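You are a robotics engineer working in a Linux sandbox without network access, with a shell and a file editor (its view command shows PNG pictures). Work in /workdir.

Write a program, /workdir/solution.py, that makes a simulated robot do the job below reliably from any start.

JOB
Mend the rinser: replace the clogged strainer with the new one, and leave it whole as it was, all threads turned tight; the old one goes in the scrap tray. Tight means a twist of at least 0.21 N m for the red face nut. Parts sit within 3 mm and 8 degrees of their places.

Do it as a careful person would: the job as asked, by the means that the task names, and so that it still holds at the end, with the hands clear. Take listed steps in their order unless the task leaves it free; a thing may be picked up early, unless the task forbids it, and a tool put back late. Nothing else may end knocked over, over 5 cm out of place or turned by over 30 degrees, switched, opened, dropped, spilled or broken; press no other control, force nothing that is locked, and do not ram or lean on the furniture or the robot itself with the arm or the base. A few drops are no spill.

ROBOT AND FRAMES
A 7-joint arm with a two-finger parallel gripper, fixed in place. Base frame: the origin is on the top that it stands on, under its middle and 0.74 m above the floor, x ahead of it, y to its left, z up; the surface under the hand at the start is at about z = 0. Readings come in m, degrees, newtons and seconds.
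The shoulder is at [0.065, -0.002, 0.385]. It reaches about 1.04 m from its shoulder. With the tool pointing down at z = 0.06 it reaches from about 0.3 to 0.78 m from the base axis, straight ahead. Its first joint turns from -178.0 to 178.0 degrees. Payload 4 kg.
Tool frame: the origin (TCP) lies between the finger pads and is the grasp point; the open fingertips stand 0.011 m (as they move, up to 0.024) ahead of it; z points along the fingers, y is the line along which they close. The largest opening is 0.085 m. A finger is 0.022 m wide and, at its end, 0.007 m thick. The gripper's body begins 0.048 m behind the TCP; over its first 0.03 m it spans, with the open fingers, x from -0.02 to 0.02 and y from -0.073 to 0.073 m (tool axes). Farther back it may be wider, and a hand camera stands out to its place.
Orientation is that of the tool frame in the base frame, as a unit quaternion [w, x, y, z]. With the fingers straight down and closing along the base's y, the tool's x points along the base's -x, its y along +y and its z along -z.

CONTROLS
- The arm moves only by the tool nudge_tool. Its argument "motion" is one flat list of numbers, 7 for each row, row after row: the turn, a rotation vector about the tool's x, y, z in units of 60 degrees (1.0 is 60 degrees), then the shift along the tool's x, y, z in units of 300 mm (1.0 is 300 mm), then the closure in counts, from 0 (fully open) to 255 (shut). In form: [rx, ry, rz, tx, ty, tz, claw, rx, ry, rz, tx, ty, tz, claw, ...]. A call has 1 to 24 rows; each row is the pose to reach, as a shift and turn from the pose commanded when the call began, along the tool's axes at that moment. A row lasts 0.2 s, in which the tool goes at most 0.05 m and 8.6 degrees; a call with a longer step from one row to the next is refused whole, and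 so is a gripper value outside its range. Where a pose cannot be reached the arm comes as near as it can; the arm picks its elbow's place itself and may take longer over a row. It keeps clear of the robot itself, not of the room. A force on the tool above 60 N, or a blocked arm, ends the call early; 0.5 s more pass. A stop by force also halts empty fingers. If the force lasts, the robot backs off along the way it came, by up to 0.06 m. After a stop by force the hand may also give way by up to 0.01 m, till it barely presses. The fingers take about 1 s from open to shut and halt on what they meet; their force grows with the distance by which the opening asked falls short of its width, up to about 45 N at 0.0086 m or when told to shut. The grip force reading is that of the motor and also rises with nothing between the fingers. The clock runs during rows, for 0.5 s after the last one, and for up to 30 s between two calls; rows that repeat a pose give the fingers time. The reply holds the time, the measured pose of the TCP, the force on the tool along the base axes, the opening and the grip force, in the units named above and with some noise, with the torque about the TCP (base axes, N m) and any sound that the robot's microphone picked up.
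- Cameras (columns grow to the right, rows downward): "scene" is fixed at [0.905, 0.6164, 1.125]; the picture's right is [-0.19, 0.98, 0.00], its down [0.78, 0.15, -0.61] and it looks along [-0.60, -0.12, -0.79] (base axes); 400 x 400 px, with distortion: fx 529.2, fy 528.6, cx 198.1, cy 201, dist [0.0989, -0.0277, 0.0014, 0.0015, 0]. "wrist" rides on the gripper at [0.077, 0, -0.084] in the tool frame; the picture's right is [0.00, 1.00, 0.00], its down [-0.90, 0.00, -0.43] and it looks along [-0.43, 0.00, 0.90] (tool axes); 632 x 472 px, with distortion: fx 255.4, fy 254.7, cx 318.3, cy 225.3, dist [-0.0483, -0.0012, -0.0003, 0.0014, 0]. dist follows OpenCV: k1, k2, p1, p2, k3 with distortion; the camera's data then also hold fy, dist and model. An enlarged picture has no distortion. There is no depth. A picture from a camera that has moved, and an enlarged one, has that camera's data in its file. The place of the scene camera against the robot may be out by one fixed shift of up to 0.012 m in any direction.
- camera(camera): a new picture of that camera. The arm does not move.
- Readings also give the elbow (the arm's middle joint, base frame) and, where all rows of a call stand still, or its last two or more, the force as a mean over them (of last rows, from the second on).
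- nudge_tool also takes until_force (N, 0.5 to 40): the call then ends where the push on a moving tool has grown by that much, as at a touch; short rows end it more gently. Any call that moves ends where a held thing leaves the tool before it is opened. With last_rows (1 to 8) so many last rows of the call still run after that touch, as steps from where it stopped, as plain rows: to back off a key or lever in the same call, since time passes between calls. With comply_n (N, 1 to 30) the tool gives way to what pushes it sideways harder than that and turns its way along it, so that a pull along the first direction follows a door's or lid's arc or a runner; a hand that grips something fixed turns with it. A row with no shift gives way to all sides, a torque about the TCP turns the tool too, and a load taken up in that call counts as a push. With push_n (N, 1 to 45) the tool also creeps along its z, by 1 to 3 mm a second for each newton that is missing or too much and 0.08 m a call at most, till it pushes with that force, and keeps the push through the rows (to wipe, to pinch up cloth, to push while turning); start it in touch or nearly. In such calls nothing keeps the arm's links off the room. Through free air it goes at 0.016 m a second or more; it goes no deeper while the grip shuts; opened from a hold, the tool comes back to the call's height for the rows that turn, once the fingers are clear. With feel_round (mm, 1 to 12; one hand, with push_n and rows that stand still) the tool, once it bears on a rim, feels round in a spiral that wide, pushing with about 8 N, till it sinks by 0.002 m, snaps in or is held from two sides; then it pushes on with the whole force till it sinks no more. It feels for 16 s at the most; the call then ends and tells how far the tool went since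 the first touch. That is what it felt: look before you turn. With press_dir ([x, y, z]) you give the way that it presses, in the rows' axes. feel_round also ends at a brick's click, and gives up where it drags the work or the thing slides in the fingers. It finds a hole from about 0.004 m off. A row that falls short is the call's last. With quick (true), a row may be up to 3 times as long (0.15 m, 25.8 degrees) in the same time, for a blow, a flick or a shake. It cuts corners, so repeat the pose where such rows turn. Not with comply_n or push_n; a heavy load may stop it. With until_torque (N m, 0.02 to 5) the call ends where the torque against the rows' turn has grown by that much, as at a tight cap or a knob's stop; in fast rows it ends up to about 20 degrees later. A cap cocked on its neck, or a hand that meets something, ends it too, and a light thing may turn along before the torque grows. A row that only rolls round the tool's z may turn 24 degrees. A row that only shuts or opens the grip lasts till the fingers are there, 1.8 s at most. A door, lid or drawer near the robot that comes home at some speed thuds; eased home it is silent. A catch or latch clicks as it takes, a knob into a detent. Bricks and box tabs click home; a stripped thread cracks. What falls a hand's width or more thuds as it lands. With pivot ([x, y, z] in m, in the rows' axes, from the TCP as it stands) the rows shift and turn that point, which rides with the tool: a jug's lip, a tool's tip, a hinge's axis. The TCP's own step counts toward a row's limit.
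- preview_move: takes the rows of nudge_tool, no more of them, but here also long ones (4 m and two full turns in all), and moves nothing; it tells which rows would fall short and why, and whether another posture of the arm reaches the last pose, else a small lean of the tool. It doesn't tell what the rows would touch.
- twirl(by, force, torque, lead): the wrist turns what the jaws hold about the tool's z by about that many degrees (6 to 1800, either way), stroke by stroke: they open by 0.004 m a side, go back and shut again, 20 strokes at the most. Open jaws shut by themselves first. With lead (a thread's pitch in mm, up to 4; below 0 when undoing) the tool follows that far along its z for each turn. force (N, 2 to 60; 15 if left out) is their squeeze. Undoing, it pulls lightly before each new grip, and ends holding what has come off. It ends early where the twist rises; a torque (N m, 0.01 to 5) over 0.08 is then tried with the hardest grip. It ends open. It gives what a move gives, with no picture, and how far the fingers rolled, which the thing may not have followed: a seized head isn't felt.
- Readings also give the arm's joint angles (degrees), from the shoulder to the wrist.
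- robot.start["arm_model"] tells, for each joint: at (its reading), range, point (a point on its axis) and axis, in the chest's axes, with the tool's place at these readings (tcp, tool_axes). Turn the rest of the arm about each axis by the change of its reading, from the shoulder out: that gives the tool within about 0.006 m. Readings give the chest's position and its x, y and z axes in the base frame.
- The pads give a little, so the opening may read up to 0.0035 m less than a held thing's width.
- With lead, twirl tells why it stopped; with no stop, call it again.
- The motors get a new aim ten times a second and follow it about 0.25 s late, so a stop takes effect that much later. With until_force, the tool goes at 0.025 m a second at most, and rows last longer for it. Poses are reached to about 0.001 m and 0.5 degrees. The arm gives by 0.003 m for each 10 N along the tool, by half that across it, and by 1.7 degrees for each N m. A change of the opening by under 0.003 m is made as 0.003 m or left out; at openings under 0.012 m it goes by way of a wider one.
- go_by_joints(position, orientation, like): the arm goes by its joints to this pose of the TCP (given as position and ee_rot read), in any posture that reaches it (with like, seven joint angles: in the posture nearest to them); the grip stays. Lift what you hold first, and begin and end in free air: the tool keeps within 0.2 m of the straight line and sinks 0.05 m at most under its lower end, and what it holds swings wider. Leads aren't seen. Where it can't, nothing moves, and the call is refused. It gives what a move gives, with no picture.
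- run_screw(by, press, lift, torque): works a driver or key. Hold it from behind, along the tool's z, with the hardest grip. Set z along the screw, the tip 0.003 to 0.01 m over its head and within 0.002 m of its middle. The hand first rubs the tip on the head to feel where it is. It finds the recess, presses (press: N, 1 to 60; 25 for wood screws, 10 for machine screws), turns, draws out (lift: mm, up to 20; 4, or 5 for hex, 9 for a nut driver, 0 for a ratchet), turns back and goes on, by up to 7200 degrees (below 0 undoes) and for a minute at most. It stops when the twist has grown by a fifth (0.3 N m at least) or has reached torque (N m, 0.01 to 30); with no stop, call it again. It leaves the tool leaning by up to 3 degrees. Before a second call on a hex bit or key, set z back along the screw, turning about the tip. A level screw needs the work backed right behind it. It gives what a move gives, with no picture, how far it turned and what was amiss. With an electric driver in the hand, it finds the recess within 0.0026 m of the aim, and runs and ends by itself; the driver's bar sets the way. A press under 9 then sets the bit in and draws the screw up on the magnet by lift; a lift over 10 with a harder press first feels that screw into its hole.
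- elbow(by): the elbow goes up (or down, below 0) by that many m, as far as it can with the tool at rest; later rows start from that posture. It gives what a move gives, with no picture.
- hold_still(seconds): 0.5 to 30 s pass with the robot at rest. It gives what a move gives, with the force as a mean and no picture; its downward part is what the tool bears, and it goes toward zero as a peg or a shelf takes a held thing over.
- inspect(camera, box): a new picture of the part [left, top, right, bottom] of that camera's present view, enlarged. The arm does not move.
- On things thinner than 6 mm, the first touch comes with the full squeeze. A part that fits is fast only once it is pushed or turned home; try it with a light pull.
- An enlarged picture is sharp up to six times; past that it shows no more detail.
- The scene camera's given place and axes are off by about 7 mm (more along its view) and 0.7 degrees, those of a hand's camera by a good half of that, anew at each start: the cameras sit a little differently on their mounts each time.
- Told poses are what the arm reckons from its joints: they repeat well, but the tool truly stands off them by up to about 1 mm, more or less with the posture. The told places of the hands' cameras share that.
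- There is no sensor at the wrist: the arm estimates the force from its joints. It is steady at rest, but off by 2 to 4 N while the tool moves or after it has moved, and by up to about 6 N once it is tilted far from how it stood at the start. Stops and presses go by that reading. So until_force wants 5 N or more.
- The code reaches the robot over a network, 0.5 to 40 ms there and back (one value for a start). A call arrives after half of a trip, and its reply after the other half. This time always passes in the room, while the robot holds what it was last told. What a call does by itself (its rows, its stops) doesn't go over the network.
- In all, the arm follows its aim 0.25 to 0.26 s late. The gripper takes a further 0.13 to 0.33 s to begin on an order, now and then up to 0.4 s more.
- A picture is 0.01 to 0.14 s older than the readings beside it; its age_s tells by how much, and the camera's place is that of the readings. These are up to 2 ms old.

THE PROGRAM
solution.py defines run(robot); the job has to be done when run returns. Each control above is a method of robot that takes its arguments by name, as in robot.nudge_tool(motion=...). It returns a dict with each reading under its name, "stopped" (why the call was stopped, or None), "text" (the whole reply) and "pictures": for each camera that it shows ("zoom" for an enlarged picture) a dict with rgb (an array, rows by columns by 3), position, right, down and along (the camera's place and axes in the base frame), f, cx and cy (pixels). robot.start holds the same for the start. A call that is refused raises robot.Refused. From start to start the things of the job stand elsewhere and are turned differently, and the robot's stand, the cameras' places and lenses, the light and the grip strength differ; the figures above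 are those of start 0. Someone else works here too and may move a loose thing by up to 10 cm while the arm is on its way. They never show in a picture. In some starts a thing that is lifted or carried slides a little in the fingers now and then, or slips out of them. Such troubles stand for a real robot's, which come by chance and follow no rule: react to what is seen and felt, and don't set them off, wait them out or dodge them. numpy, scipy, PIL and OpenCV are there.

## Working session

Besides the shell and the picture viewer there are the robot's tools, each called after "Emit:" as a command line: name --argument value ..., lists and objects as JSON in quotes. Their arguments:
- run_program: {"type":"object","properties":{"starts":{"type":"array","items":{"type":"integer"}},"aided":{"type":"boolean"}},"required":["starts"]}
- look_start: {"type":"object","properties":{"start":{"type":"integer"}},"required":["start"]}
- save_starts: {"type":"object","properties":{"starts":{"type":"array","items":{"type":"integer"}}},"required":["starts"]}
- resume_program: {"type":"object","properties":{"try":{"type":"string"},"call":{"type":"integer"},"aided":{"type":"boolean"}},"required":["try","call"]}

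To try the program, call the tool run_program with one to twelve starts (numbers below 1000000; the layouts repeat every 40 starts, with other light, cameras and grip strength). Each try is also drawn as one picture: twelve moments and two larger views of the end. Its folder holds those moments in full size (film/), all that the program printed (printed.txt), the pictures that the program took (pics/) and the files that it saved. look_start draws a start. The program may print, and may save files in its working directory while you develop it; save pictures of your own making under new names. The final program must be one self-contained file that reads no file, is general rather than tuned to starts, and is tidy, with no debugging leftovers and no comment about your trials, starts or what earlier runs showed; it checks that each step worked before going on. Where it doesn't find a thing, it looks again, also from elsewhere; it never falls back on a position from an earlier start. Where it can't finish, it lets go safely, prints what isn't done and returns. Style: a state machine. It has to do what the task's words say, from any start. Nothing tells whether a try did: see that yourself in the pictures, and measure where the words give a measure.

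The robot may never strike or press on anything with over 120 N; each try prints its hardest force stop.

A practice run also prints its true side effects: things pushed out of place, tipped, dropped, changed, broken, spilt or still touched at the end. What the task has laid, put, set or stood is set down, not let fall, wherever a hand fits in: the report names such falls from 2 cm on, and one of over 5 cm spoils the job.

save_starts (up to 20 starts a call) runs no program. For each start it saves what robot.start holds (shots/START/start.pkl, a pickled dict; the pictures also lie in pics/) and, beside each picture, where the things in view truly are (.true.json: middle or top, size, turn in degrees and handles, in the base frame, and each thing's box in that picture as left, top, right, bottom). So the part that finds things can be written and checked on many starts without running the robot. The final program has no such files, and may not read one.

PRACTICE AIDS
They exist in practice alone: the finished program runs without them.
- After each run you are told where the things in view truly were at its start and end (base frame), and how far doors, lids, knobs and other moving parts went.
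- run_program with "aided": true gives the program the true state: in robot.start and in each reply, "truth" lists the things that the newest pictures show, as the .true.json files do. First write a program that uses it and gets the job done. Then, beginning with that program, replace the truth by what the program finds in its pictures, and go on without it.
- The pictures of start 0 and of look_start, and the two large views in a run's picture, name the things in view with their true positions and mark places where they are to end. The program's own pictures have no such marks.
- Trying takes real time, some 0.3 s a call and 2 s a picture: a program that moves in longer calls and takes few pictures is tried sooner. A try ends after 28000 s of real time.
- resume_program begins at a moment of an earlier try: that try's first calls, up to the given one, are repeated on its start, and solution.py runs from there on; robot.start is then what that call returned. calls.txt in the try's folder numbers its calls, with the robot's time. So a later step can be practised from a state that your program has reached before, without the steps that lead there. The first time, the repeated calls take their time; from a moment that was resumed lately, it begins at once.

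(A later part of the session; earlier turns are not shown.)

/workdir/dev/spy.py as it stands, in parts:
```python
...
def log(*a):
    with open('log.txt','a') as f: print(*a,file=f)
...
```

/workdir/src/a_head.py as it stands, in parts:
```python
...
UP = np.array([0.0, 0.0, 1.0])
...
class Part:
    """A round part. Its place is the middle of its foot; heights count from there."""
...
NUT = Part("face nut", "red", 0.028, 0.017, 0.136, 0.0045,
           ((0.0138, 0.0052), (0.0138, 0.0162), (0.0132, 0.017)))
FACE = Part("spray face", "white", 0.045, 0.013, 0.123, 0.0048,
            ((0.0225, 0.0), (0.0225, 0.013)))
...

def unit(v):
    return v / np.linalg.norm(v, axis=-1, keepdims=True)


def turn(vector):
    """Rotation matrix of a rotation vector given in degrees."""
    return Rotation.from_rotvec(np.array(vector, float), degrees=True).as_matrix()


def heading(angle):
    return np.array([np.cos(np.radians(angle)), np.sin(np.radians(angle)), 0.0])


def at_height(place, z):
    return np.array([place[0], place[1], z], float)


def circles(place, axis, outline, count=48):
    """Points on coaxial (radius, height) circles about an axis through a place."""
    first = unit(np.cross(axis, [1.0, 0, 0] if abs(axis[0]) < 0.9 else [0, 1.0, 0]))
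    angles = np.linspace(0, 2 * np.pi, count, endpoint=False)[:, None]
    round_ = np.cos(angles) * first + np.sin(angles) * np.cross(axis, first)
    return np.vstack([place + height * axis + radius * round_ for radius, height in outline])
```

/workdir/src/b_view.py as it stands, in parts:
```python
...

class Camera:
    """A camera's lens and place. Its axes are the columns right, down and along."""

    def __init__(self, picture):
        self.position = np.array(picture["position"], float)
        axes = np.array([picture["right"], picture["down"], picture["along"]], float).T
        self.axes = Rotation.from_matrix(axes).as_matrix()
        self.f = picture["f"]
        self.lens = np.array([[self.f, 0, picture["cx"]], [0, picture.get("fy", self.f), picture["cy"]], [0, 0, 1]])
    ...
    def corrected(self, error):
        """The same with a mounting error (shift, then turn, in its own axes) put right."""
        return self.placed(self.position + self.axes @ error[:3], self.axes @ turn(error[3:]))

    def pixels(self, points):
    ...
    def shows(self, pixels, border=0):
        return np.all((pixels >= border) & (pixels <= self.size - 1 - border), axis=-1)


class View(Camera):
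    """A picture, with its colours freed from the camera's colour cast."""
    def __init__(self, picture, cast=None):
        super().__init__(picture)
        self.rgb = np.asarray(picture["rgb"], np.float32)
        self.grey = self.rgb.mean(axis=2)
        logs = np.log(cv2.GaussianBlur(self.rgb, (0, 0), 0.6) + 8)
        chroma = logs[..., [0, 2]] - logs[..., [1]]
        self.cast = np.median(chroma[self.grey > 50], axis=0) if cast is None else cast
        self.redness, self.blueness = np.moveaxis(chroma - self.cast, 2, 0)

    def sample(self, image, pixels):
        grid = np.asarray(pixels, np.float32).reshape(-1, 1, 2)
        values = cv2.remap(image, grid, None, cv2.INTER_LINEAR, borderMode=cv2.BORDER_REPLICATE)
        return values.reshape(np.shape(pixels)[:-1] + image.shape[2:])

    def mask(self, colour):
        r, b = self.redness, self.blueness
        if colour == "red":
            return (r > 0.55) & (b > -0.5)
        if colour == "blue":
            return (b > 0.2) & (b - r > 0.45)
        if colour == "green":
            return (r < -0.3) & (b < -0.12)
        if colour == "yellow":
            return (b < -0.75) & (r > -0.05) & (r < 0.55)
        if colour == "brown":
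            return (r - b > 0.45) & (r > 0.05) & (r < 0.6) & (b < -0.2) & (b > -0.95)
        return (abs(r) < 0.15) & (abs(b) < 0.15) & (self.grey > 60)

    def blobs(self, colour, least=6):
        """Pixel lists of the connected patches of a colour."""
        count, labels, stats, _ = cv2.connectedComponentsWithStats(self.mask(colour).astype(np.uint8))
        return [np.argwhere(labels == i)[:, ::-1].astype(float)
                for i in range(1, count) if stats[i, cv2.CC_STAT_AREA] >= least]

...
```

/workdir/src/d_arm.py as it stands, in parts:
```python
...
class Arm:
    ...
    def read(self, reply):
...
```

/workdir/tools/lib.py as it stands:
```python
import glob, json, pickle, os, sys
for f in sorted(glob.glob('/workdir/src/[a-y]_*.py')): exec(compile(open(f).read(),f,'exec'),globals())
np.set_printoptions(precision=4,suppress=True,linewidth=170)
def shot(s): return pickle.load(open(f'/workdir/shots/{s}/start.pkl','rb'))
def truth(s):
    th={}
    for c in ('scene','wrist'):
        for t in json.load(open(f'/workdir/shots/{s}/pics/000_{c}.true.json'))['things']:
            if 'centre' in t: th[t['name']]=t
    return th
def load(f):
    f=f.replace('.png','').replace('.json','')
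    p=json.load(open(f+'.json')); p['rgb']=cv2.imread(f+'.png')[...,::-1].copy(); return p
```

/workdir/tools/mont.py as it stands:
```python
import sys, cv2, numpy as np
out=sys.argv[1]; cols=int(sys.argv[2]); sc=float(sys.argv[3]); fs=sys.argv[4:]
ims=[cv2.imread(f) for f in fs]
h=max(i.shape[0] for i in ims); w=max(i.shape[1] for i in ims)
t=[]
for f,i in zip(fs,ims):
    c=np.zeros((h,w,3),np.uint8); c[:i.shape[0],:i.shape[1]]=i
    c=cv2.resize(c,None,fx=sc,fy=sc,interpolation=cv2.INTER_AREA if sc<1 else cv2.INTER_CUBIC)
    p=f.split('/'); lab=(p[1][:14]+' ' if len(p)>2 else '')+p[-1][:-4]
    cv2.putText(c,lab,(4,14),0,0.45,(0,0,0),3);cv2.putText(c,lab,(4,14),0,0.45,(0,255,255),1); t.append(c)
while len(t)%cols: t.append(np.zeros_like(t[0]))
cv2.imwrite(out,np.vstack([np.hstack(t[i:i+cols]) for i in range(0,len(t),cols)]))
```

View /workdir/view/m.png

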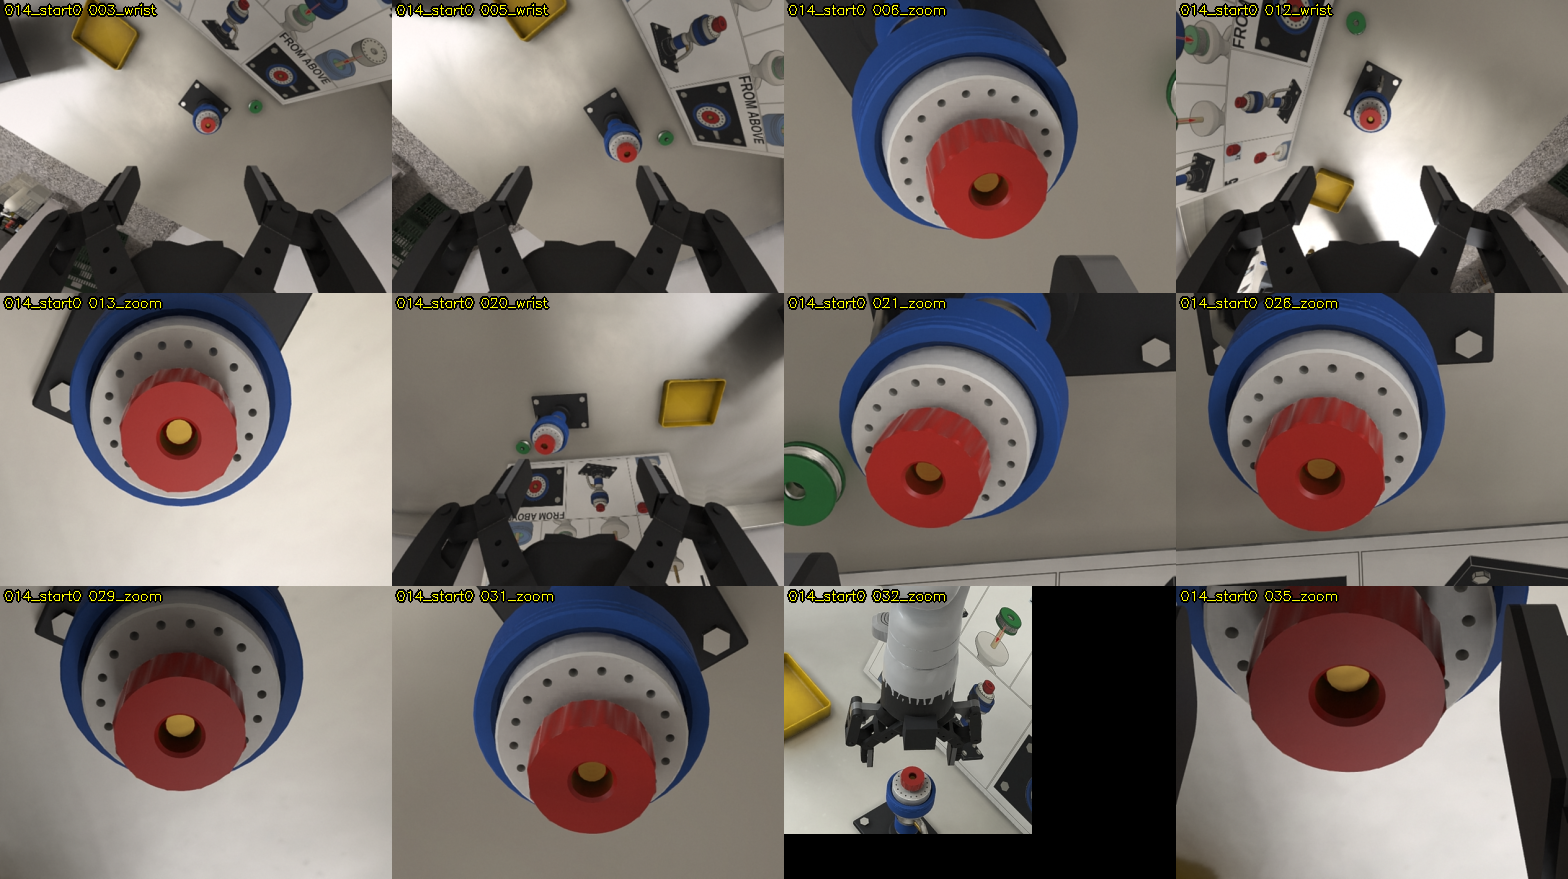

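```bash
cd /workdir && ls runs; for r in 005_start0 006_start0 011_start1; do ls runs/$r/pics | grep zoom.png | tr '\n' ' '; echo; done; python3 tools/mont.py view/m.png 6 0.41 $(ls runs/006_start0/pics/*zoom.png runs/011_start1/pics/*zoom.png | head -30); python3 -c "import cv2;print(cv2.__version__, hasattr(cv2,'SIFT_create'))"; nproc
```

```text
002_start1
004_start5
005_start0
006_start0
007_start1
008_start1
008_start26
008_start29
009_start1
010_start1
011_start1
012_start1
013_start1
014_start0
014_start1
014_start18
014_start2
014_start26
014_start30
014_start36
014_start5
013_zoom.png 015_zoom.png 017_zoom.png 
029_zoom.png 034_zoom.png 038_zoom.png 041_zoom.png 043_zoom.png 045_zoom.png 050_zoom.png 054_zoom.png 057_zoom.png 059_zoom.png 061_zoom.png 066_zoom.png 071_zoom.png 073_zoom.png 075_zoom.png 077_zoom.png 082_zoom.png 087_zoom.png 
092_zoom.png 101_zoom.png 105_zoom.png 108_zoom.png 110_zoom.png 116_zoom.png 121_zoom.png 124_zoom.png 127_zoom.png 138_zoom.png 146_zoom.png 148_zoom.png 151_zoom.png 159_zoom.png 161_zoom.png 164_zoom.png 172_zoom.png 174_zoom.png 
4.12.0 True
2
```

View /workdir/view/m.png

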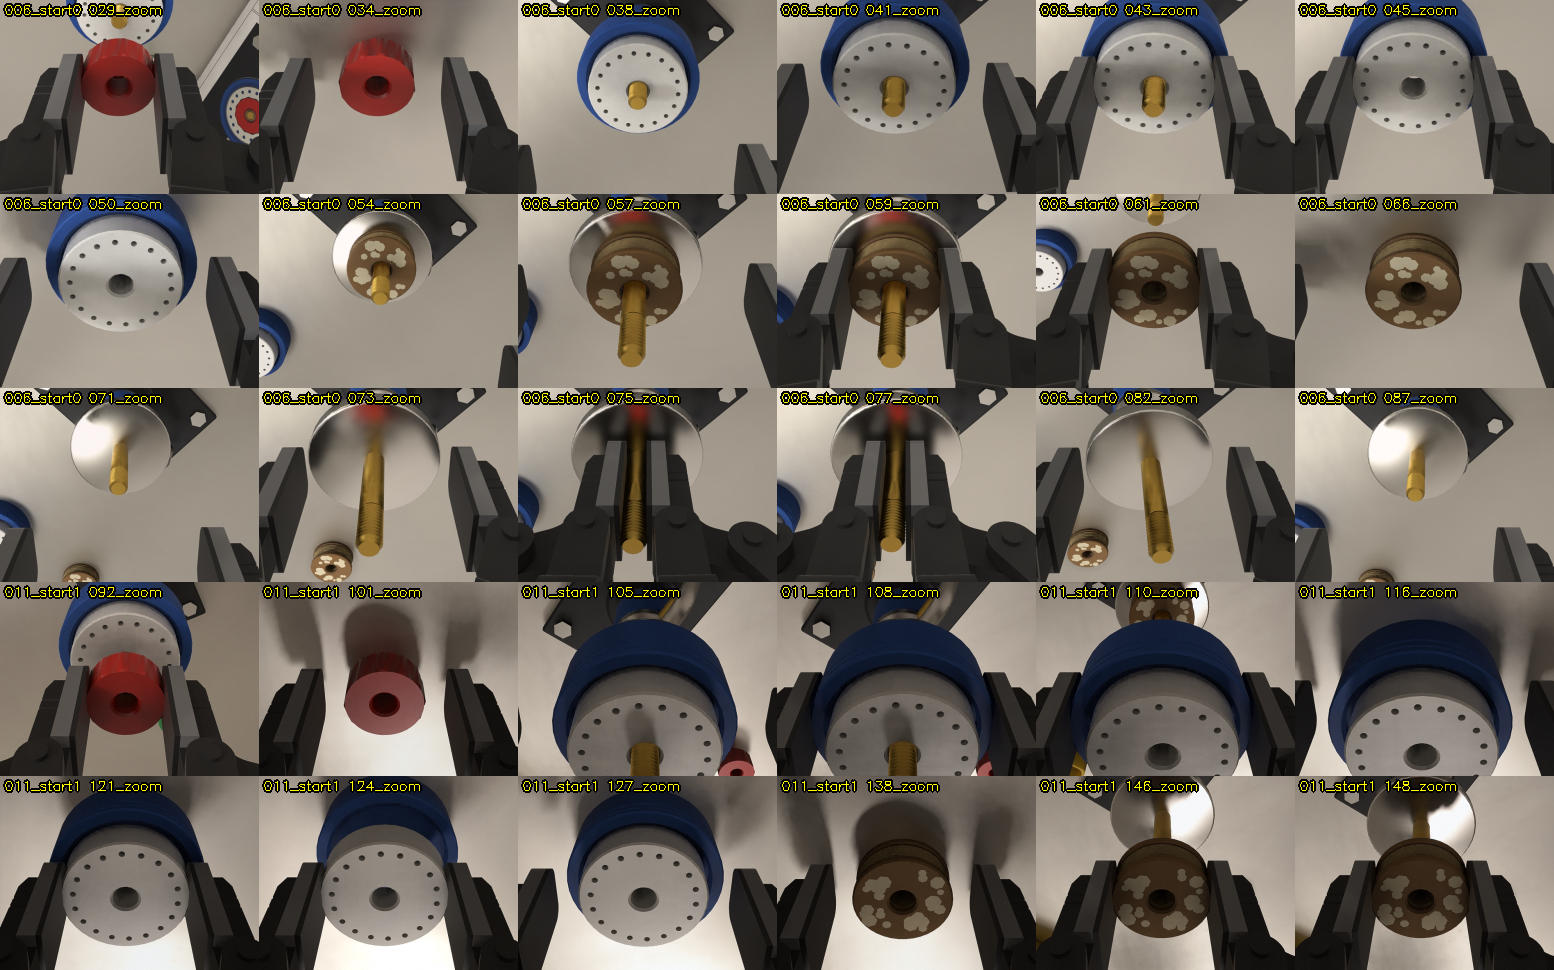

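```bash
cd /workdir
python3 - <<'E'
import re
p='/workdir/src/b_view.py'; s=open(p).read()
a=s.index('    def mask(self, colour):'); b=s.index('    def blobs(')
s=s[:a]+'''    def mask(self, colour):
        """Pixels of a colour, told by their hue and the depth of their tint."""
        hue, spread, least = HUES[colour]
        tint = self.redness + 1j * self.blueness
        return (abs(np.angle(tint * np.exp(-1j * np.radians(hue)), deg=True)) < spread) & (abs(tint) > least)

'''+s[b:]
s=s.replace('''class Camera:''','''HUES = {"red": (-3, 24, 0.28), "blue": (128, 35, 0.25), "green": (212, 32, 0.25),
        "yellow": (280, 20, 0.7), "brass": (284, 22, 0.42), "brown": (303, 25, 0.22)}


class Camera:''',1)
open(p,'w').write(s)
E
cat > src/c_fit.py <<'E'


# ---------------------------------------------------------------- measuring round things

AROUND = np.array([heading(angle)[:2] for angle in range(0, 360, 5)])


@dataclass(frozen=True, eq=False)
class Sighting:
    """Where a part is, which way its axis points, and the share of its outline that bore this out."""
    place: np.ndarray
    axis: np.ndarray
    quality: float = 1.0

    @property
    def tilt(self):
        return np.degrees(np.arccos(np.clip(self.axis[2], -1, 1)))


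class Outline:
    """The edge of a part's silhouette in one view, measured across it in all directions."""

    def __init__(self, view, part, guess, reach):
        self.view, self.part = view, part
        self.scale = view.f / np.linalg.norm(guess.place - view.position)
        points = view.pixels(circles(guess.place, guess.axis, part.outline))
        outmost = np.argmax(points @ AROUND.T, axis=0)
        wanted = view.shows(points[outmost], 2)
        if part is STEM:
            wanted &= outmost >= len(points) // len(part.outline)
        self.expected = max(len(AROUND) // 2, wanted.sum())
        starts, normals = points[outmost][wanted], AROUND[wanted]
        steps = self.find_steps(starts, normals, reach * self.scale)
        seen = ~np.isnan(steps)
        self.normals = normals[seen]
        self.extents = (starts[seen] * self.normals).sum(axis=1) + steps[seen]

    def find_steps(self, starts, normals, reach):
        """How far out along each normal the part's colour ends for the last time; nan where it doesn't."""
        if not len(starts):
            return np.zeros(0)
        band = 2 * int(np.clip(0.0005 * self.scale, 2, 6))
        along = np.arange(-int(2 * reach) - band - 6, int(2 * reach) + band + 7) / 2
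        lines = starts[:, None] + along[:, None] * normals[:, None]
        inside = self.view.sample(self.view.mask(self.part.colour).astype(np.float32), lines)
        kernel = np.r_[np.ones(band), 0, -np.ones(band)] / band
        drop = cv2.filter2D(inside, -1, kernel[None], borderType=cv2.BORDER_REPLICATE)
        drop[:, abs(along) > reach + 1] = 0
        slope = np.linalg.norm(np.gradient(self.view.sample(self.view.smooth, lines), axis=1), axis=2)
        steps = np.full(len(starts), np.nan)
        for line in np.flatnonzero(drop.max(axis=1) > 0.7):
            last = np.flatnonzero(drop[line] > 0.7)[-1]
            last += np.argmax(drop[line, last - band:last + 1]) - band
            near = slice(last - 5, last + 6)
            weight = np.maximum(slope[line, near] - 0.5 * slope[line, near].max(), 0) + 1e-9
            steps[line] = np.average(along[near], weights=weight)
        return steps

    def misfit(self, sighting, camera=None):
        """By how much the edge lies outside that of a part so placed, in units of its usual scatter."""
        points = (camera or self.view).pixels(circles(sighting.place, sighting.axis, self.part.outline, 90))
        return (self.extents - (points @ self.normals.T).max(axis=0)) / max(0.00012 * self.scale, 0.4)


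class Holes:
    """The spray holes of the face in one view."""
    COUNT, CIRCLE = 18, 0.0185

    def __init__(self, view, part, guess, reach):
        self.view, self.expected = view, self.COUNT
        scale = view.f / np.linalg.norm(guess.place - view.position)
        grey = view.smooth.mean(axis=2)
        disc = cv2.getStructuringElement(cv2.MORPH_ELLIPSE, (int(0.0017 * scale) * 2 + 1,) * 2)
        around = cv2.morphologyEx(grey, cv2.MORPH_CLOSE, disc)
        dark = (grey < 0.72 * around) & (np.hypot(view.redness, view.blueness) < 0.45)
        _, _, stats, middles = cv2.connectedComponentsWithStats(dark.astype(np.uint8))
        area, span = stats[:, cv2.CC_STAT_AREA], stats[:, 2:4].max(axis=1)
        self.pixels = middles[(area > (0.0007 * scale) ** 2) & (span < 0.0028 * scale) & (area > 0.4 * span ** 2)]
        self.pixels = self.pixels[abs(self.misfit(guess)) < reach / 0.0001]

    def misfit(self, sighting, camera=None):
        if not len(self.pixels):
            return np.zeros(0)
        camera = camera or self.view
        rays, middle = camera.rays(self.pixels), sighting.place + FACE.height * sighting.axis
        hits = camera.position + rays * ((middle - camera.position) @ sighting.axis / (rays @ sighting.axis))[:, None]
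        return (np.linalg.norm(hits - middle, axis=1) - self.CIRCLE) / 0.0001


def measure(views, part, guess, slack, tilt=0.01, reach=0.008):
    """Fit a part to its pictures. Slack (for x, y, z) and tilt tell how far the guess may be out."""
    def sighting(change, quality=0.0):
        return Sighting(guess.place + change[:3] * slack, turn(change[3:] * tilt) @ guess.axis, quality)

    def misfits(change):
        return np.concatenate([clue.misfit(sighting(change)) for clue in clues])

    def costs(change):
        errors = misfits(change)
        return np.r_[np.sign(errors) * soft * np.sqrt(np.log1p((errors / soft) ** 2)) / 2, change]

    change = np.zeros(6)
    for distance in (reach, reach / 2, 0.002, 0.001):
        clues = [(Holes if part is FACE else Outline)(view, part, sighting(change), distance) for view in views]
        soft = distance / 0.0007
        change = least_squares(costs, change, diff_step=None, max_nfev=20).x
    return sighting(change, (abs(misfits(change)) < 3).sum() / sum(clue.expected for clue in clues))
E
python3 - <<'E'
p='/workdir/src/b_view.py'; s=open(p).read()
s=s.replace('''        logs = np.log(cv2.GaussianBlur(self.rgb, (0, 0), 0.6) + 8)''','''        self.smooth = cv2.GaussianBlur(self.rgb, (0, 0), 0.7)
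        logs = np.log(self.smooth + 8)''')
s=s.replace('''        values = cv2.remap(image, grid, None, cv2.INTER_LINEAR, borderMode=cv2.BORDER_REPLICATE)
        return values.reshape(np.shape(pixels)[:-1] + image.shape[2:])''','''        return cv2.remap(image, np.asarray(pixels, np.float32), None, cv2.INTER_LINEAR,
                         borderMode=cv2.BORDER_REPLICATE)''').replace('''        grid = np.asarray(pixels, np.float32).reshape(-1, 1, 2)
''','''        """An image's values at a grid of pixels."""
''')
open(p,'w').write(s)
p='/workdir/src/a_head.py'; s=open(p).read()
s=s.replace('''

def unit(v):''','''STEM = Part("stem's tip", "brass", 0.008, 0.0, 0.1465, 0.0,
            ((0.004, -0.006), (0.004, -0.0008), (0.0032, 0.0)))


def unit(v):''',1)
open(p,'w').write(s)
E
python3 -c "
import json;d=json.load(open('/workdir/runs/014_start0/pics/006_zoom.json'));print({k:(v if k!='truth' else '..') for k,v in d.items()})"; ls runs/014_start0 runs/014_start0/pics | grep -v 'png\|[0-9]_\(zoom\|wrist\).json'; python3 -c "
import json
for t in json.load(open('/workdir/shots/0/pics/000_scene.true.json'))['things']: print(str(t)[:230])"
```

```text
{'position': [0.1581, 0.5148, 0.3342], 'right': [-0.2068, 0.9784, -0.0], 'down': [0.8854, 0.1871, 0.4256], 'along': [0.4164, 0.088, -0.9049], 'f': 1489.7, 'cx': -26.7, 'cy': 166.5, 'age_s': 0.029}
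runs/014_start0:
calls.txt
film
log.txt
pics
printed.txt
solution.py

runs/014_start0/pics:
000_scene.json
{'name': 'new strainer', 'centre': [0.27, 0.727, 0.007], 'size': [0.034, 0.034, 0.014], 'yaw': 36.0, 'tilt': 0, 'foot_top_z': [0.0, 0.014], 'box': [292, 274, 308, 291]}
{'name': 'blue bumper ring', 'centre': [0.254, 0.594, 0.116], 'size': [0.058, 0.058, 0.021], 'yaw': 45.0, 'tilt': 0, 'foot_top_z': [0.105, 0.126], 'box': [234, 230, 261, 256]}
{'name': 'white spray face', 'centre': [0.254, 0.594, 0.129], 'size': [0.045, 0.045, 0.013], 'yaw': 45.0, 'tilt': 0, 'foot_top_z': [0.123, 0.136], 'box': [238, 230, 259, 249]}
{'name': 'red face nut', 'centre': [0.254, 0.594, 0.144], 'size': [0.028, 0.028, 0.017], 'yaw': 45.0, 'tilt': 0, 'foot_top_z': [0.136, 0.153], 'box': [243, 228, 256, 241]}
{'name': 'scrap tray', 'top': [0.064, 0.389, 0.004], 'size': [0.114, 0.094], 'yaw': 45.0}
{'name': 'scrap tray', 'centre': [0.064, 0.389, 0.013], 'size': [0.12, 0.1, 0.025], 'yaw': 45.0, 'tilt': 0, 'foot_top_z': [0.0, 0.025], 'box': [152, 168, 205, 217]}
```

```bash
cd /workdir/tools && cat >> lib.py <<'E'
def run_views(run):
    """name -> View of a run's pictures"""
    cast={n:View(load(f'{run}/pics/000_{n}')).cast for n in('wrist','scene')}
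    out={}
    for f in sorted(glob.glob(f'{run}/pics/*.png')):
        p=load(f); n=os.path.basename(f)[:-4]
        v=View(p,cast['scene' if p['rgb'].shape[0]==p['rgb'].shape[1] else 'wrist']); v.name=n; out[n]=v
    return out
def draw(view,items,scale=1):
    im=np.ascontiguousarray(view.rgb[...,::-1].astype(np.uint8))
    for part,s in items:
        pts=circles(s.place,s.axis,((Holes.CIRCLE,FACE.height),) if part is FACE else part.outline,36)
        for q in view.pixels(pts): cv2.circle(im,tuple(int(round(x*4)) for x in np.clip(q,-999,2000)),4,(0,255,255) if s.quality>.6 else (255,0,255),-1,cv2.LINE_AA,2)
    return im
E
cat > t2.py <<'E'
from lib import *
import time
for s in (0,18,30):
    V=run_views(f'/workdir/runs/014_start{s}'); c=np.array(truth(s)['red face nut']['centre'])
    for n,v in V.items():
        if 'zoom' in n and v.size[0]!=v.size[1]:
            t=time.time()
            a=measure([v],NUT,Sighting(at_height(c,NUT.seat),UP),.005)
            b=measure([v],FACE,Sighting(a.place-.013*UP,UP),.003,reach=.003)
            print(s,n,((a.place-at_height(c,NUT.seat))*1e3).round(2),round(a.quality,2),((b.place-a.place+.013*UP)*1e3).round(2),round(b.quality,2),round(time.time()-t,2))
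E
python3 t2.py
```

```text
0 006_zoom [ 3.93 -3.48 -9.94] 0.94 [ 0.71  0.48 -1.89] 0.67 0.13
0 009_zoom [  4.53  -3.88 -10.53] 0.81 [ 0.17  0.   -1.09] 0.67 0.13
0 013_zoom [ -5.3   -2.28 -10.06] 0.86 [-0.14 -0.1  -1.03] 0.72 0.12
0 016_zoom [ -5.37  -1.5  -11.42] 0.75 [-0.02  0.11  0.05] 0.83 0.11
0 021_zoom [ 1.61  5.72 -9.71] 0.99 [-0.14  0.81 -1.82] 0.72 0.11
0 024_zoom [ 1.22  5.67 -9.57] 0.82 [-0.18  0.26 -1.41] 0.72 0.12
0 026_zoom [ 1.18  5.33 -9.5 ] 0.94 [-0.16  0.14 -0.82] 0.72 0.12
0 029_zoom [-4.98 -2.12 -9.01] 0.89 [-0.25 -0.42 -1.38] 0.67 0.13
0 031_zoom [ 4.33 -3.69 -9.32] 0.99 [ 0.47  0.02 -1.39] 0.67 0.11
0 035_zoom [-5.45 -2.68 -9.24] 0.86 [-0.2  -0.26 -0.82] 0.33 0.18
18 006_zoom [ 1.07 -0.92 -6.08] 0.93 [ 0.71  0.01 -1.52] 0.67 0.12
18 009_zoom [ 1.6  -1.17 -7.04] 0.85 [ 0.26  0.06 -1.14] 0.67 0.11
18 013_zoom [-1.67 -0.96 -7.52] 0.88 [ 0.08 -0.13 -0.5 ] 0.72 0.12
18 016_zoom [-1.21 -0.89 -9.27] 0.76 [ 0.26 -0.08  0.46] 0.89 0.1
18 021_zoom [ 0.4   1.18 -7.38] 0.96 [ 0.22  0.59 -1.7 ] 0.72 0.11
18 024_zoom [ 0.09  1.51 -7.5 ] 0.82 [-0.14  0.17 -1.09] 0.72 0.11
18 026_zoom [ 0.59  1.43 -5.99] 0.94 [-0.07  0.42 -1.35] 0.67 0.12
18 029_zoom [-2.08 -0.11 -6.32] 0.9 [-0.38 -0.29 -1.44] 0.67 0.12
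18 031_zoom [ 0.75 -1.61 -6.12] 0.94 [ 0.44 -0.19 -1.37] 0.67 0.11
18 035_zoom [-2.   -0.07 -5.53] 0.85 [-0.56 -0.43 -1.42] 0.44 0.16
30 007_zoom [ 3.01  3.45 -9.22] 0.92 [ 0.79  0.54 -1.98] 0.72 0.11
30 010_zoom [ 2.54  3.23 -9.36] 0.82 [ 0.37  0.36 -1.73] 0.72 0.11
30 014_zoom [-2.68  1.42 -9.41] 0.9 [-0.09 -0.05 -1.13] 0.72 0.11
30 017_zoom [ -2.25   2.15 -10.44] 0.81 [ 0.22 -0.07 -0.42] 0.89 0.1
30 022_zoom [ 2.68 -2.43 -8.71] 0.85 [ 0.57 -0.22 -1.56] 0.67 0.1
30 025_zoom [ 2.56 -3.19 -9.11] 0.89 [ 0.1  -0.09 -1.05] 0.67 0.11
30 027_zoom [ 2.83 -3.22 -8.32] 0.88 [ 0.13 -0.13 -0.85] 0.67 0.12
30 030_zoom [-3.52  2.18 -8.32] 0.97 [-0.6  -0.02 -1.59] 0.67 0.11
30 032_zoom [ 2.74  3.8  -9.01] 0.9 [ 0.16  0.35 -1.07] 0.72 0.12
30 036_zoom [-3.35  1.95 -7.81] 0.96 [-0.58 -0.07 -1.37] 0.5 0.15
```

```bash
cd /workdir/tools && cat > t3.py <<'E'
from lib import *
from dataclasses import replace
D=[]
for s in (0,1,2,5,18,26,30,36):
    V=run_views(f'/workdir/runs/014_start{s}'); c=at_height(truth(s)['red face nut']['centre'],NUT.seat)
    cl=[]
    for n,v in V.items():
        if 'zoom' in n and v.size[0]!=v.size[1]:
            a=measure([v],NUT,Sighting(c,UP),.005)
            b=measure([v],FACE,Sighting(a.place-.013*UP,UP),.003,reach=.003)
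            cl.append((v,Outline(v,NUT,a,.001),Holes(v,FACE,b,.001)))
    D.append((s,c,cl))
def res(x,det=False):
    g=x[:5]; out=[]; rep=[]
    nut=replace(NUT,outline=((.0138+g[0]*1e-3,.0052+g[1]*1e-3),(.0138+g[0]*1e-3,.0162),(.0132+g[2]*1e-3,.017)))
    Holes.CIRCLE=.0185+g[3]*1e-3
    for i,(s,c,cl) in enumerate(D):
        y=x[5+10*i:15+10*i]; err=np.r_[y[:3]*1e-3,y[3:6]]; p=c+np.r_[y[6:8],0]*1e-3
        for v,o,h in cl:
            cam=v.corrected(err); o.part=nut
            r1=o.misfit(Sighting(p,UP),cam); r2=h.misfit(Sighting(p+np.r_[y[8:10],-13+g[4]]*1e-3,UP),cam)
            out+= [r1*.2,r2*.4]; rep.append((s,v.name,np.sqrt((r1**2).mean()).round(1),np.sqrt((r2**2).mean()).round(1)))
        out.append(y/np.array([3,3,3,.3,.3,.3,1,1,.4,.4]))
    return rep if det else np.concatenate(out+[g*.1])
r=least_squares(res,np.zeros(5+10*len(D)),loss='soft_l1',max_nfev=12)
print(r.x[:5]); print(r.x[5:].reshape(-1,10).round(2))
rep=res(r.x,True)
for i in range(0,len(rep),10): print(' '.join(f'{a}/{b}' for _,_,a,b in rep[i:i+10]))
E
time python3 t3.py
```

```text
[-0.3591 -0.962  -0.6071 -0.3316 -0.766 ]
[[  3.38   1.24  -6.8    0.09   0.32   0.07  -0.1   -0.43   0.05   0.01]
 [  1.15  -1.47  -1.36   0.35   0.22  -0.25  -0.07  -0.47  -0.02   0.02]
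 [ -2.21  -0.13   4.23  -0.09   0.14  -0.23   0.57   0.19   0.03   0.07]
 [ -0.39   2.23 -11.44   0.57   0.19  -0.16   0.58   0.22  -0.    -0.01]
 [  1.65   0.75  -4.08  -0.15  -0.42  -0.5   -0.3   -0.15   0.02  -0.02]
 [  0.85   0.55   4.88  -0.31  -0.08  -0.06   0.16  -0.34   0.01  -0.03]
 [  1.81   0.08  -5.43  -0.1   -0.25  -0.01   0.49   0.8   -0.01   0.04]
 [  2.06  -2.71  10.26  -0.65  -0.    -0.04   1.22  -0.51   0.01  -0.05]]
2.8/2.8 2.0/0.7 2.8/2.4 2.7/1.3 3.1/2.6 3.0/2.1 3.3/2.4 2.2/1.4 1.8/1.7 3.3/2.5
2.2/1.6 1.9/1.3 2.4/1.7 2.3/1.7 2.7/2.2 1.8/0.6 1.6/1.0 1.6/1.1 1.7/1.7 1.5/1.1
2.0/1.3 2.6/1.0 2.1/0.7 2.5/0.2 2.3/1.7 2.4/0.9 3.2/3.2 2.1/2.4 2.4/1.9 1.8/2.1
5.4/4.7 2.7/3.7 3.9/2.1 4.0/2.6 5.2/4.0 2.5/2.8 2.9/4.2 3.7/2.9 3.2/4.6 5.0/4.2
2.8/2.6 3.2/2.5 2.5/1.8 2.1/0.5 1.8/1.7 2.1/0.5 2.1/1.1 2.4/2.0 1.5/0.2 2.1/0.9
1.6/1.4 2.0/0.5 3.0/2.0 2.5/0.8 2.9/2.3 2.8/1.8 2.1/1.0 1.7/1.0 2.0/1.1 1.6/1.1
4.6/3.4 3.7/2.9 2.3/1.9 4.2/3.5 2.7/2.1 6.4/6.5 7.6/8.9 4.0/4.7 4.1/2.7 2.4/2.7
2.1/1.0 2.2/1.9 2.7/1.3 3.2/1.1 2.4/2.4 2.5/1.9 2.2/2.4 2.3/2.2 3.2/3.1 2.3/1.9
real	0m25.927s
user	0m26.720s
sys	0m1.031s
```

```bash
cd /workdir/tools && cat > t3.py <<'E'
from lib import *
from dataclasses import replace
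from scipy.sparse import lil_matrix
D=[]
for s in (0,1,2,5,18,26,30,36):
    V=run_views(f'/workdir/runs/014_start{s}'); c=at_height(truth(s)['red face nut']['centre'],NUT.seat)
    cl=[]
    for n,v in V.items():
        if 'zoom' in n and v.size[0]!=v.size[1]:
            a=measure([v],NUT,Sighting(c,UP),.01)
            b=measure([v],FACE,Sighting(a.place-.013*UP,UP),.003,reach=.003)
            cl.append((v,Outline(v,NUT,a,.001),Holes(v,FACE,b,.001)))
    D.append((s,c,cl))
G=7;N=40
def block(g,y,c,cl,rep=None):
    nut=replace(NUT,outline=((.0138+g[0]*1e-3,.0052+g[1]*1e-3),(.0138+g[5]*1e-3,.0162),(.0132+g[2]*1e-3,.017+g[6]*1e-3)))
    Holes.CIRCLE=.0185+g[3]*1e-3; out=[]
    err=np.r_[y[:3]*1e-3,y[3:6]]
    for k,(v,o,h) in enumerate(cl):
        p=c+np.r_[y[6:8],0]*1e-3+y[10+3*k:13+3*k]*1e-3
        cam=v.corrected(err); o.part=nut
        r1=o.misfit(Sighting(p,UP),cam); r2=h.misfit(Sighting(p+np.r_[y[8:10],-13+g[4]]*1e-3,UP),cam)
        out+= [r1*.5,r2]
        if rep is not None: rep.append(f'{np.sqrt((r1**2).mean()):.1f}/{np.sqrt((r2**2).mean()):.1f}')
    out.append(y/np.r_[3,3,8,.3,.3,.3,1,1,.3,.3,[.4]*30])
    return np.concatenate(out)
def res(x): return np.concatenate([block(x[:G],x[G+N*i:G+N*i+N],c,cl) for i,(s,c,cl) in enumerate(D)]+[x[:G]*[.1,.1,.1,.1,.1,.1,10]])
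x=np.zeros(G+N*len(D)); S=lil_matrix((len(res(x)),len(x))); S[:,:G]=1; a=0
for i,(s,c,cl) in enumerate(D):
    n=len(block(x[:G],x[G:G+N],c,cl)); S[a:a+n,G+N*i:G+N*i+N]=1; a+=n
from scipy.optimize._numdiff import approx_derivative
for it in range(4):
    r=res(x); J=approx_derivative(res,x,method='2-point',abs_step=1e-4,sparsity=S).toarray(); w=1/np.sqrt(1+(r/3)**2)
    x-=np.linalg.lstsq(J*w[:,None],r*w,rcond=None)[0]
print(x[:G]); Y=x[G:].reshape(-1,N); print(Y[:,:10].round(2))
for i,(s,c,cl) in enumerate(D):
    rep=[]; block(x[:G],Y[i],c,cl,rep); print(s,' '.join(rep), np.linalg.norm(Y[i,10:].reshape(-1,3),axis=1).round(1))
g=x[:G]; rep=[]
s,c,cl=D[0]; ims=[]
nut=replace(NUT,outline=((.0138+g[0]*1e-3,.0052+g[1]*1e-3),(.0138+g[5]*1e-3,.0162),(.0132+g[2]*1e-3,.017)))
for k in (0,9):
    v=cl[k][0].corrected(np.r_[Y[0,:3]*1e-3,Y[0,3:6]]); p=c+np.r_[Y[0,6:8],0]*1e-3+Y[0,10+3*k:13+3*k]*1e-3
    ims.append(draw(v,[(nut,Sighting(p,UP)),(FACE,Sighting(p+np.r_[Y[0,8:10],-13+g[4]]*1e-3,UP))]))
cv2.imwrite('../view/m.png',np.hstack(ims))
E
time python3 t3.py
```

```text
[-0.373  -0.8043 -0.3409 -0.2947 -0.4971 -0.2132 -0.0027]
[[  4.     0.66  -7.98  -0.11   0.14   0.12   0.04  -0.3   -0.01  -0.03]
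 [  0.95  -1.94  -2.23   0.18   0.28  -0.08  -0.06  -0.4   -0.01   0.01]
 [ -2.19   0.82   4.4    0.17   0.14  -0.09   0.51   0.27   0.02   0.01]
 [ -0.41   1.5  -14.72   0.3    0.19  -0.07   0.65   0.51   0.02  -0.02]
 [  2.07   0.76  -4.48  -0.18  -0.54  -0.37  -0.25  -0.22   0.    -0.02]
 [  1.12   1.09   4.41  -0.18  -0.17  -0.08   0.2   -0.38   0.    -0.01]
 [  1.51  -0.54  -7.34  -0.3   -0.16   0.03   0.66   0.82   0.02  -0.  ]
 [  2.26  -1.7   10.96  -0.35  -0.07  -0.     1.07  -0.61   0.02  -0.04]]
0 1.5/0.2 1.8/0.2 2.3/1.4 2.1/0.2 1.4/0.5 2.0/0.7 1.3/1.0 2.0/1.1 1.3/0.2 2.2/1.5 [0.3 0.  0.4 0.1 0.3 0.4 0.2 0.2 0.2 0.3]
1 1.4/0.2 1.7/0.3 2.2/1.3 1.9/0.2 1.5/0.2 1.8/0.2 1.4/0.3 1.4/0.2 1.4/1.0 1.3/0.3 [0.6 0.3 0.3 0.4 0.3 0.1 0.3 0.3 0.1 0.2]
2 1.8/0.8 2.3/0.5 1.7/0.3 2.1/0.2 1.4/0.2 2.4/0.3 1.9/1.0 1.4/1.2 1.6/0.8 1.3/1.0 [0.2 0.1 0.2 0.4 0.3 0.2 0.5 0.3 0.1 0.2]
5 1.4/0.3 1.5/0.4 2.8/0.9 2.0/0.2 1.5/0.8 1.8/0.8 1.6/0.2 1.4/0.3 1.5/0.2 1.1/0.6 [0.2 0.3 0.3 0.4 0.2 0.1 0.2 0.2 0.2 0.2]
18 1.5/0.3 1.9/0.2 2.4/1.6 1.9/0.1 1.5/0.3 2.1/0.3 1.7/0.2 1.6/0.2 1.5/0.1 1.8/0.2 [0.3 0.4 0.2 0.5 0.2 0.1 0.2 0.3 0.1 0.1]
26 1.3/1.2 2.0/0.2 2.7/1.3 2.1/0.2 1.5/0.3 2.2/0.3 1.7/0.1 1.4/0.2 1.5/0.2 1.5/0.7 [0.2 0.1 0.3 0.5 0.5 0.2 0.1 0.1 0.3 0.4]
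30 2.1/0.9 1.7/0.7 1.6/0.2 1.9/0.3 2.4/0.2 2.3/1.0 1.8/1.4 1.7/0.3 2.0/0.7 1.3/0.4 [0.4 0.6 0.4 0.6 0.4 0.7 0.9 0.7 0.7 0.4]
36 1.4/0.3 1.8/0.4 2.3/0.4 2.1/0.3 1.3/1.2 2.1/1.0 1.5/1.1 1.7/1.1 1.4/0.4 1.7/0.5 [0.2 0.2 0.3 0.2 0.3 0.1 0.1 0.1 0.4 0. ]
real	0m19.303s
user	0m19.258s
sys	0m0.949s
```

View /workdir/view/m.png

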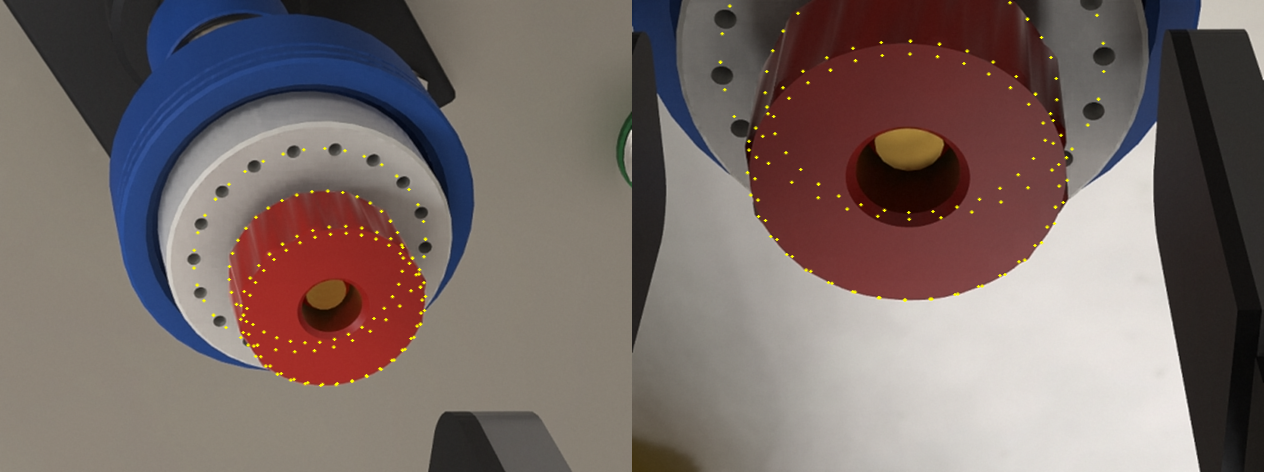

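```bash
cd /workdir/tools && sed -e 's/G=7;N=40/G=7;N=41/' -e 's/cam=v.corrected(err); o.part=nut/cam=v.corrected(err); o.part=nut; cam.lens=cam.lens.copy(); cam.lens[[0,1],[0,1]]*=1+y[40]*.01/' -e 's/\[.4\]\*30\]/[.4]*30,2]/' -e 's/Y\[:,:10\].round(2)/Y[:,[0,1,2,3,4,5,6,7,40]].round(2)/' -e 's/Y\[i,10:\]/Y[i,10:40]/' t3.py > t3b.py && python3 t3b.py | cut -c1-150
```

```text
[-0.4109 -0.7539 -0.3558 -0.3521 -0.4569 -0.2469 -0.0041]
[[  3.98   0.88  -8.63  -0.04   0.14   0.11   0.02  -0.36   0.64]
 [  0.94  -1.71  -2.86   0.24   0.28  -0.08  -0.06  -0.45   0.64]
 [ -2.18   1.09   3.45   0.25   0.13  -0.08   0.5    0.31   0.84]
 [ -0.42   1.69 -15.04   0.36   0.19  -0.07   0.64   0.46   0.45]
 [  2.05   0.93  -4.75  -0.13  -0.54  -0.38  -0.3   -0.24   0.43]
 [  1.12   1.33   3.49  -0.1   -0.17  -0.08   0.18  -0.42   0.82]
 [  1.5   -0.32  -8.17  -0.24  -0.16   0.03   0.61   0.81   0.74]
 [  2.26  -1.43  10.    -0.26  -0.07  -0.01   1.03  -0.62   0.86]]
0 1.5/0.2 1.8/0.2 2.3/1.4 2.1/0.2 1.4/0.5 2.0/0.7 1.3/0.9 2.0/1.1 1.3/0.2 2.2/1.4 [0.4 0.1 0.4 0.2 0.4 0.4 0.2 0.2 0.2 0.2]
1 1.4/0.2 1.7/0.3 2.2/1.3 1.9/0.2 1.5/0.2 1.8/0.2 1.4/0.3 1.4/0.2 1.4/0.9 1.3/0.4 [0.5 0.2 0.3 0.2 0.4 0.1 0.2 0.2 0.1 0.2]
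2 1.8/0.7 2.3/0.5 1.7/0.3 2.1/0.2 1.4/0.2 2.4/0.3 1.9/1.0 1.4/1.2 1.6/0.8 1.3/1.0 [0.4 0.1 0.2 0.2 0.5 0.1 0.5 0.3 0.  0.4]
5 1.4/0.3 1.5/0.4 2.8/0.9 2.0/0.1 1.5/0.7 1.8/0.8 1.6/0.2 1.4/0.3 1.5/0.2 1.1/0.6 [0.3 0.3 0.3 0.2 0.3 0.1 0.2 0.2 0.2 0.2]
18 1.5/0.3 1.9/0.2 2.4/1.6 1.9/0.1 1.5/0.3 2.1/0.3 1.7/0.2 1.6/0.2 1.5/0.1 1.8/0.2 [0.4 0.4 0.2 0.4 0.3 0.1 0.2 0.3 0.1 0.1]
26 1.3/1.2 2.0/0.2 2.7/1.2 2.1/0.2 1.5/0.3 2.2/0.3 1.7/0.2 1.4/0.2 1.5/0.2 1.5/0.7 [0.4 0.2 0.2 0.2 0.3 0.2 0.2 0.1 0.2 0.2]
30 2.1/0.9 1.7/0.7 1.6/0.2 1.9/0.3 2.4/0.2 2.4/0.9 1.8/1.3 1.7/0.3 2.0/0.7 1.3/0.5 [0.6 0.6 0.4 0.5 0.2 0.8 0.9 0.7 0.6 0.5]
36 1.4/0.3 1.8/0.4 2.3/0.4 2.1/0.2 1.3/1.1 2.1/0.9 1.5/1.0 1.7/1.0 1.4/0.4 1.7/0.5 [0.4 0.2 0.2 0.  0.4 0.1 0.1 0.2 0.4 0.2]
```

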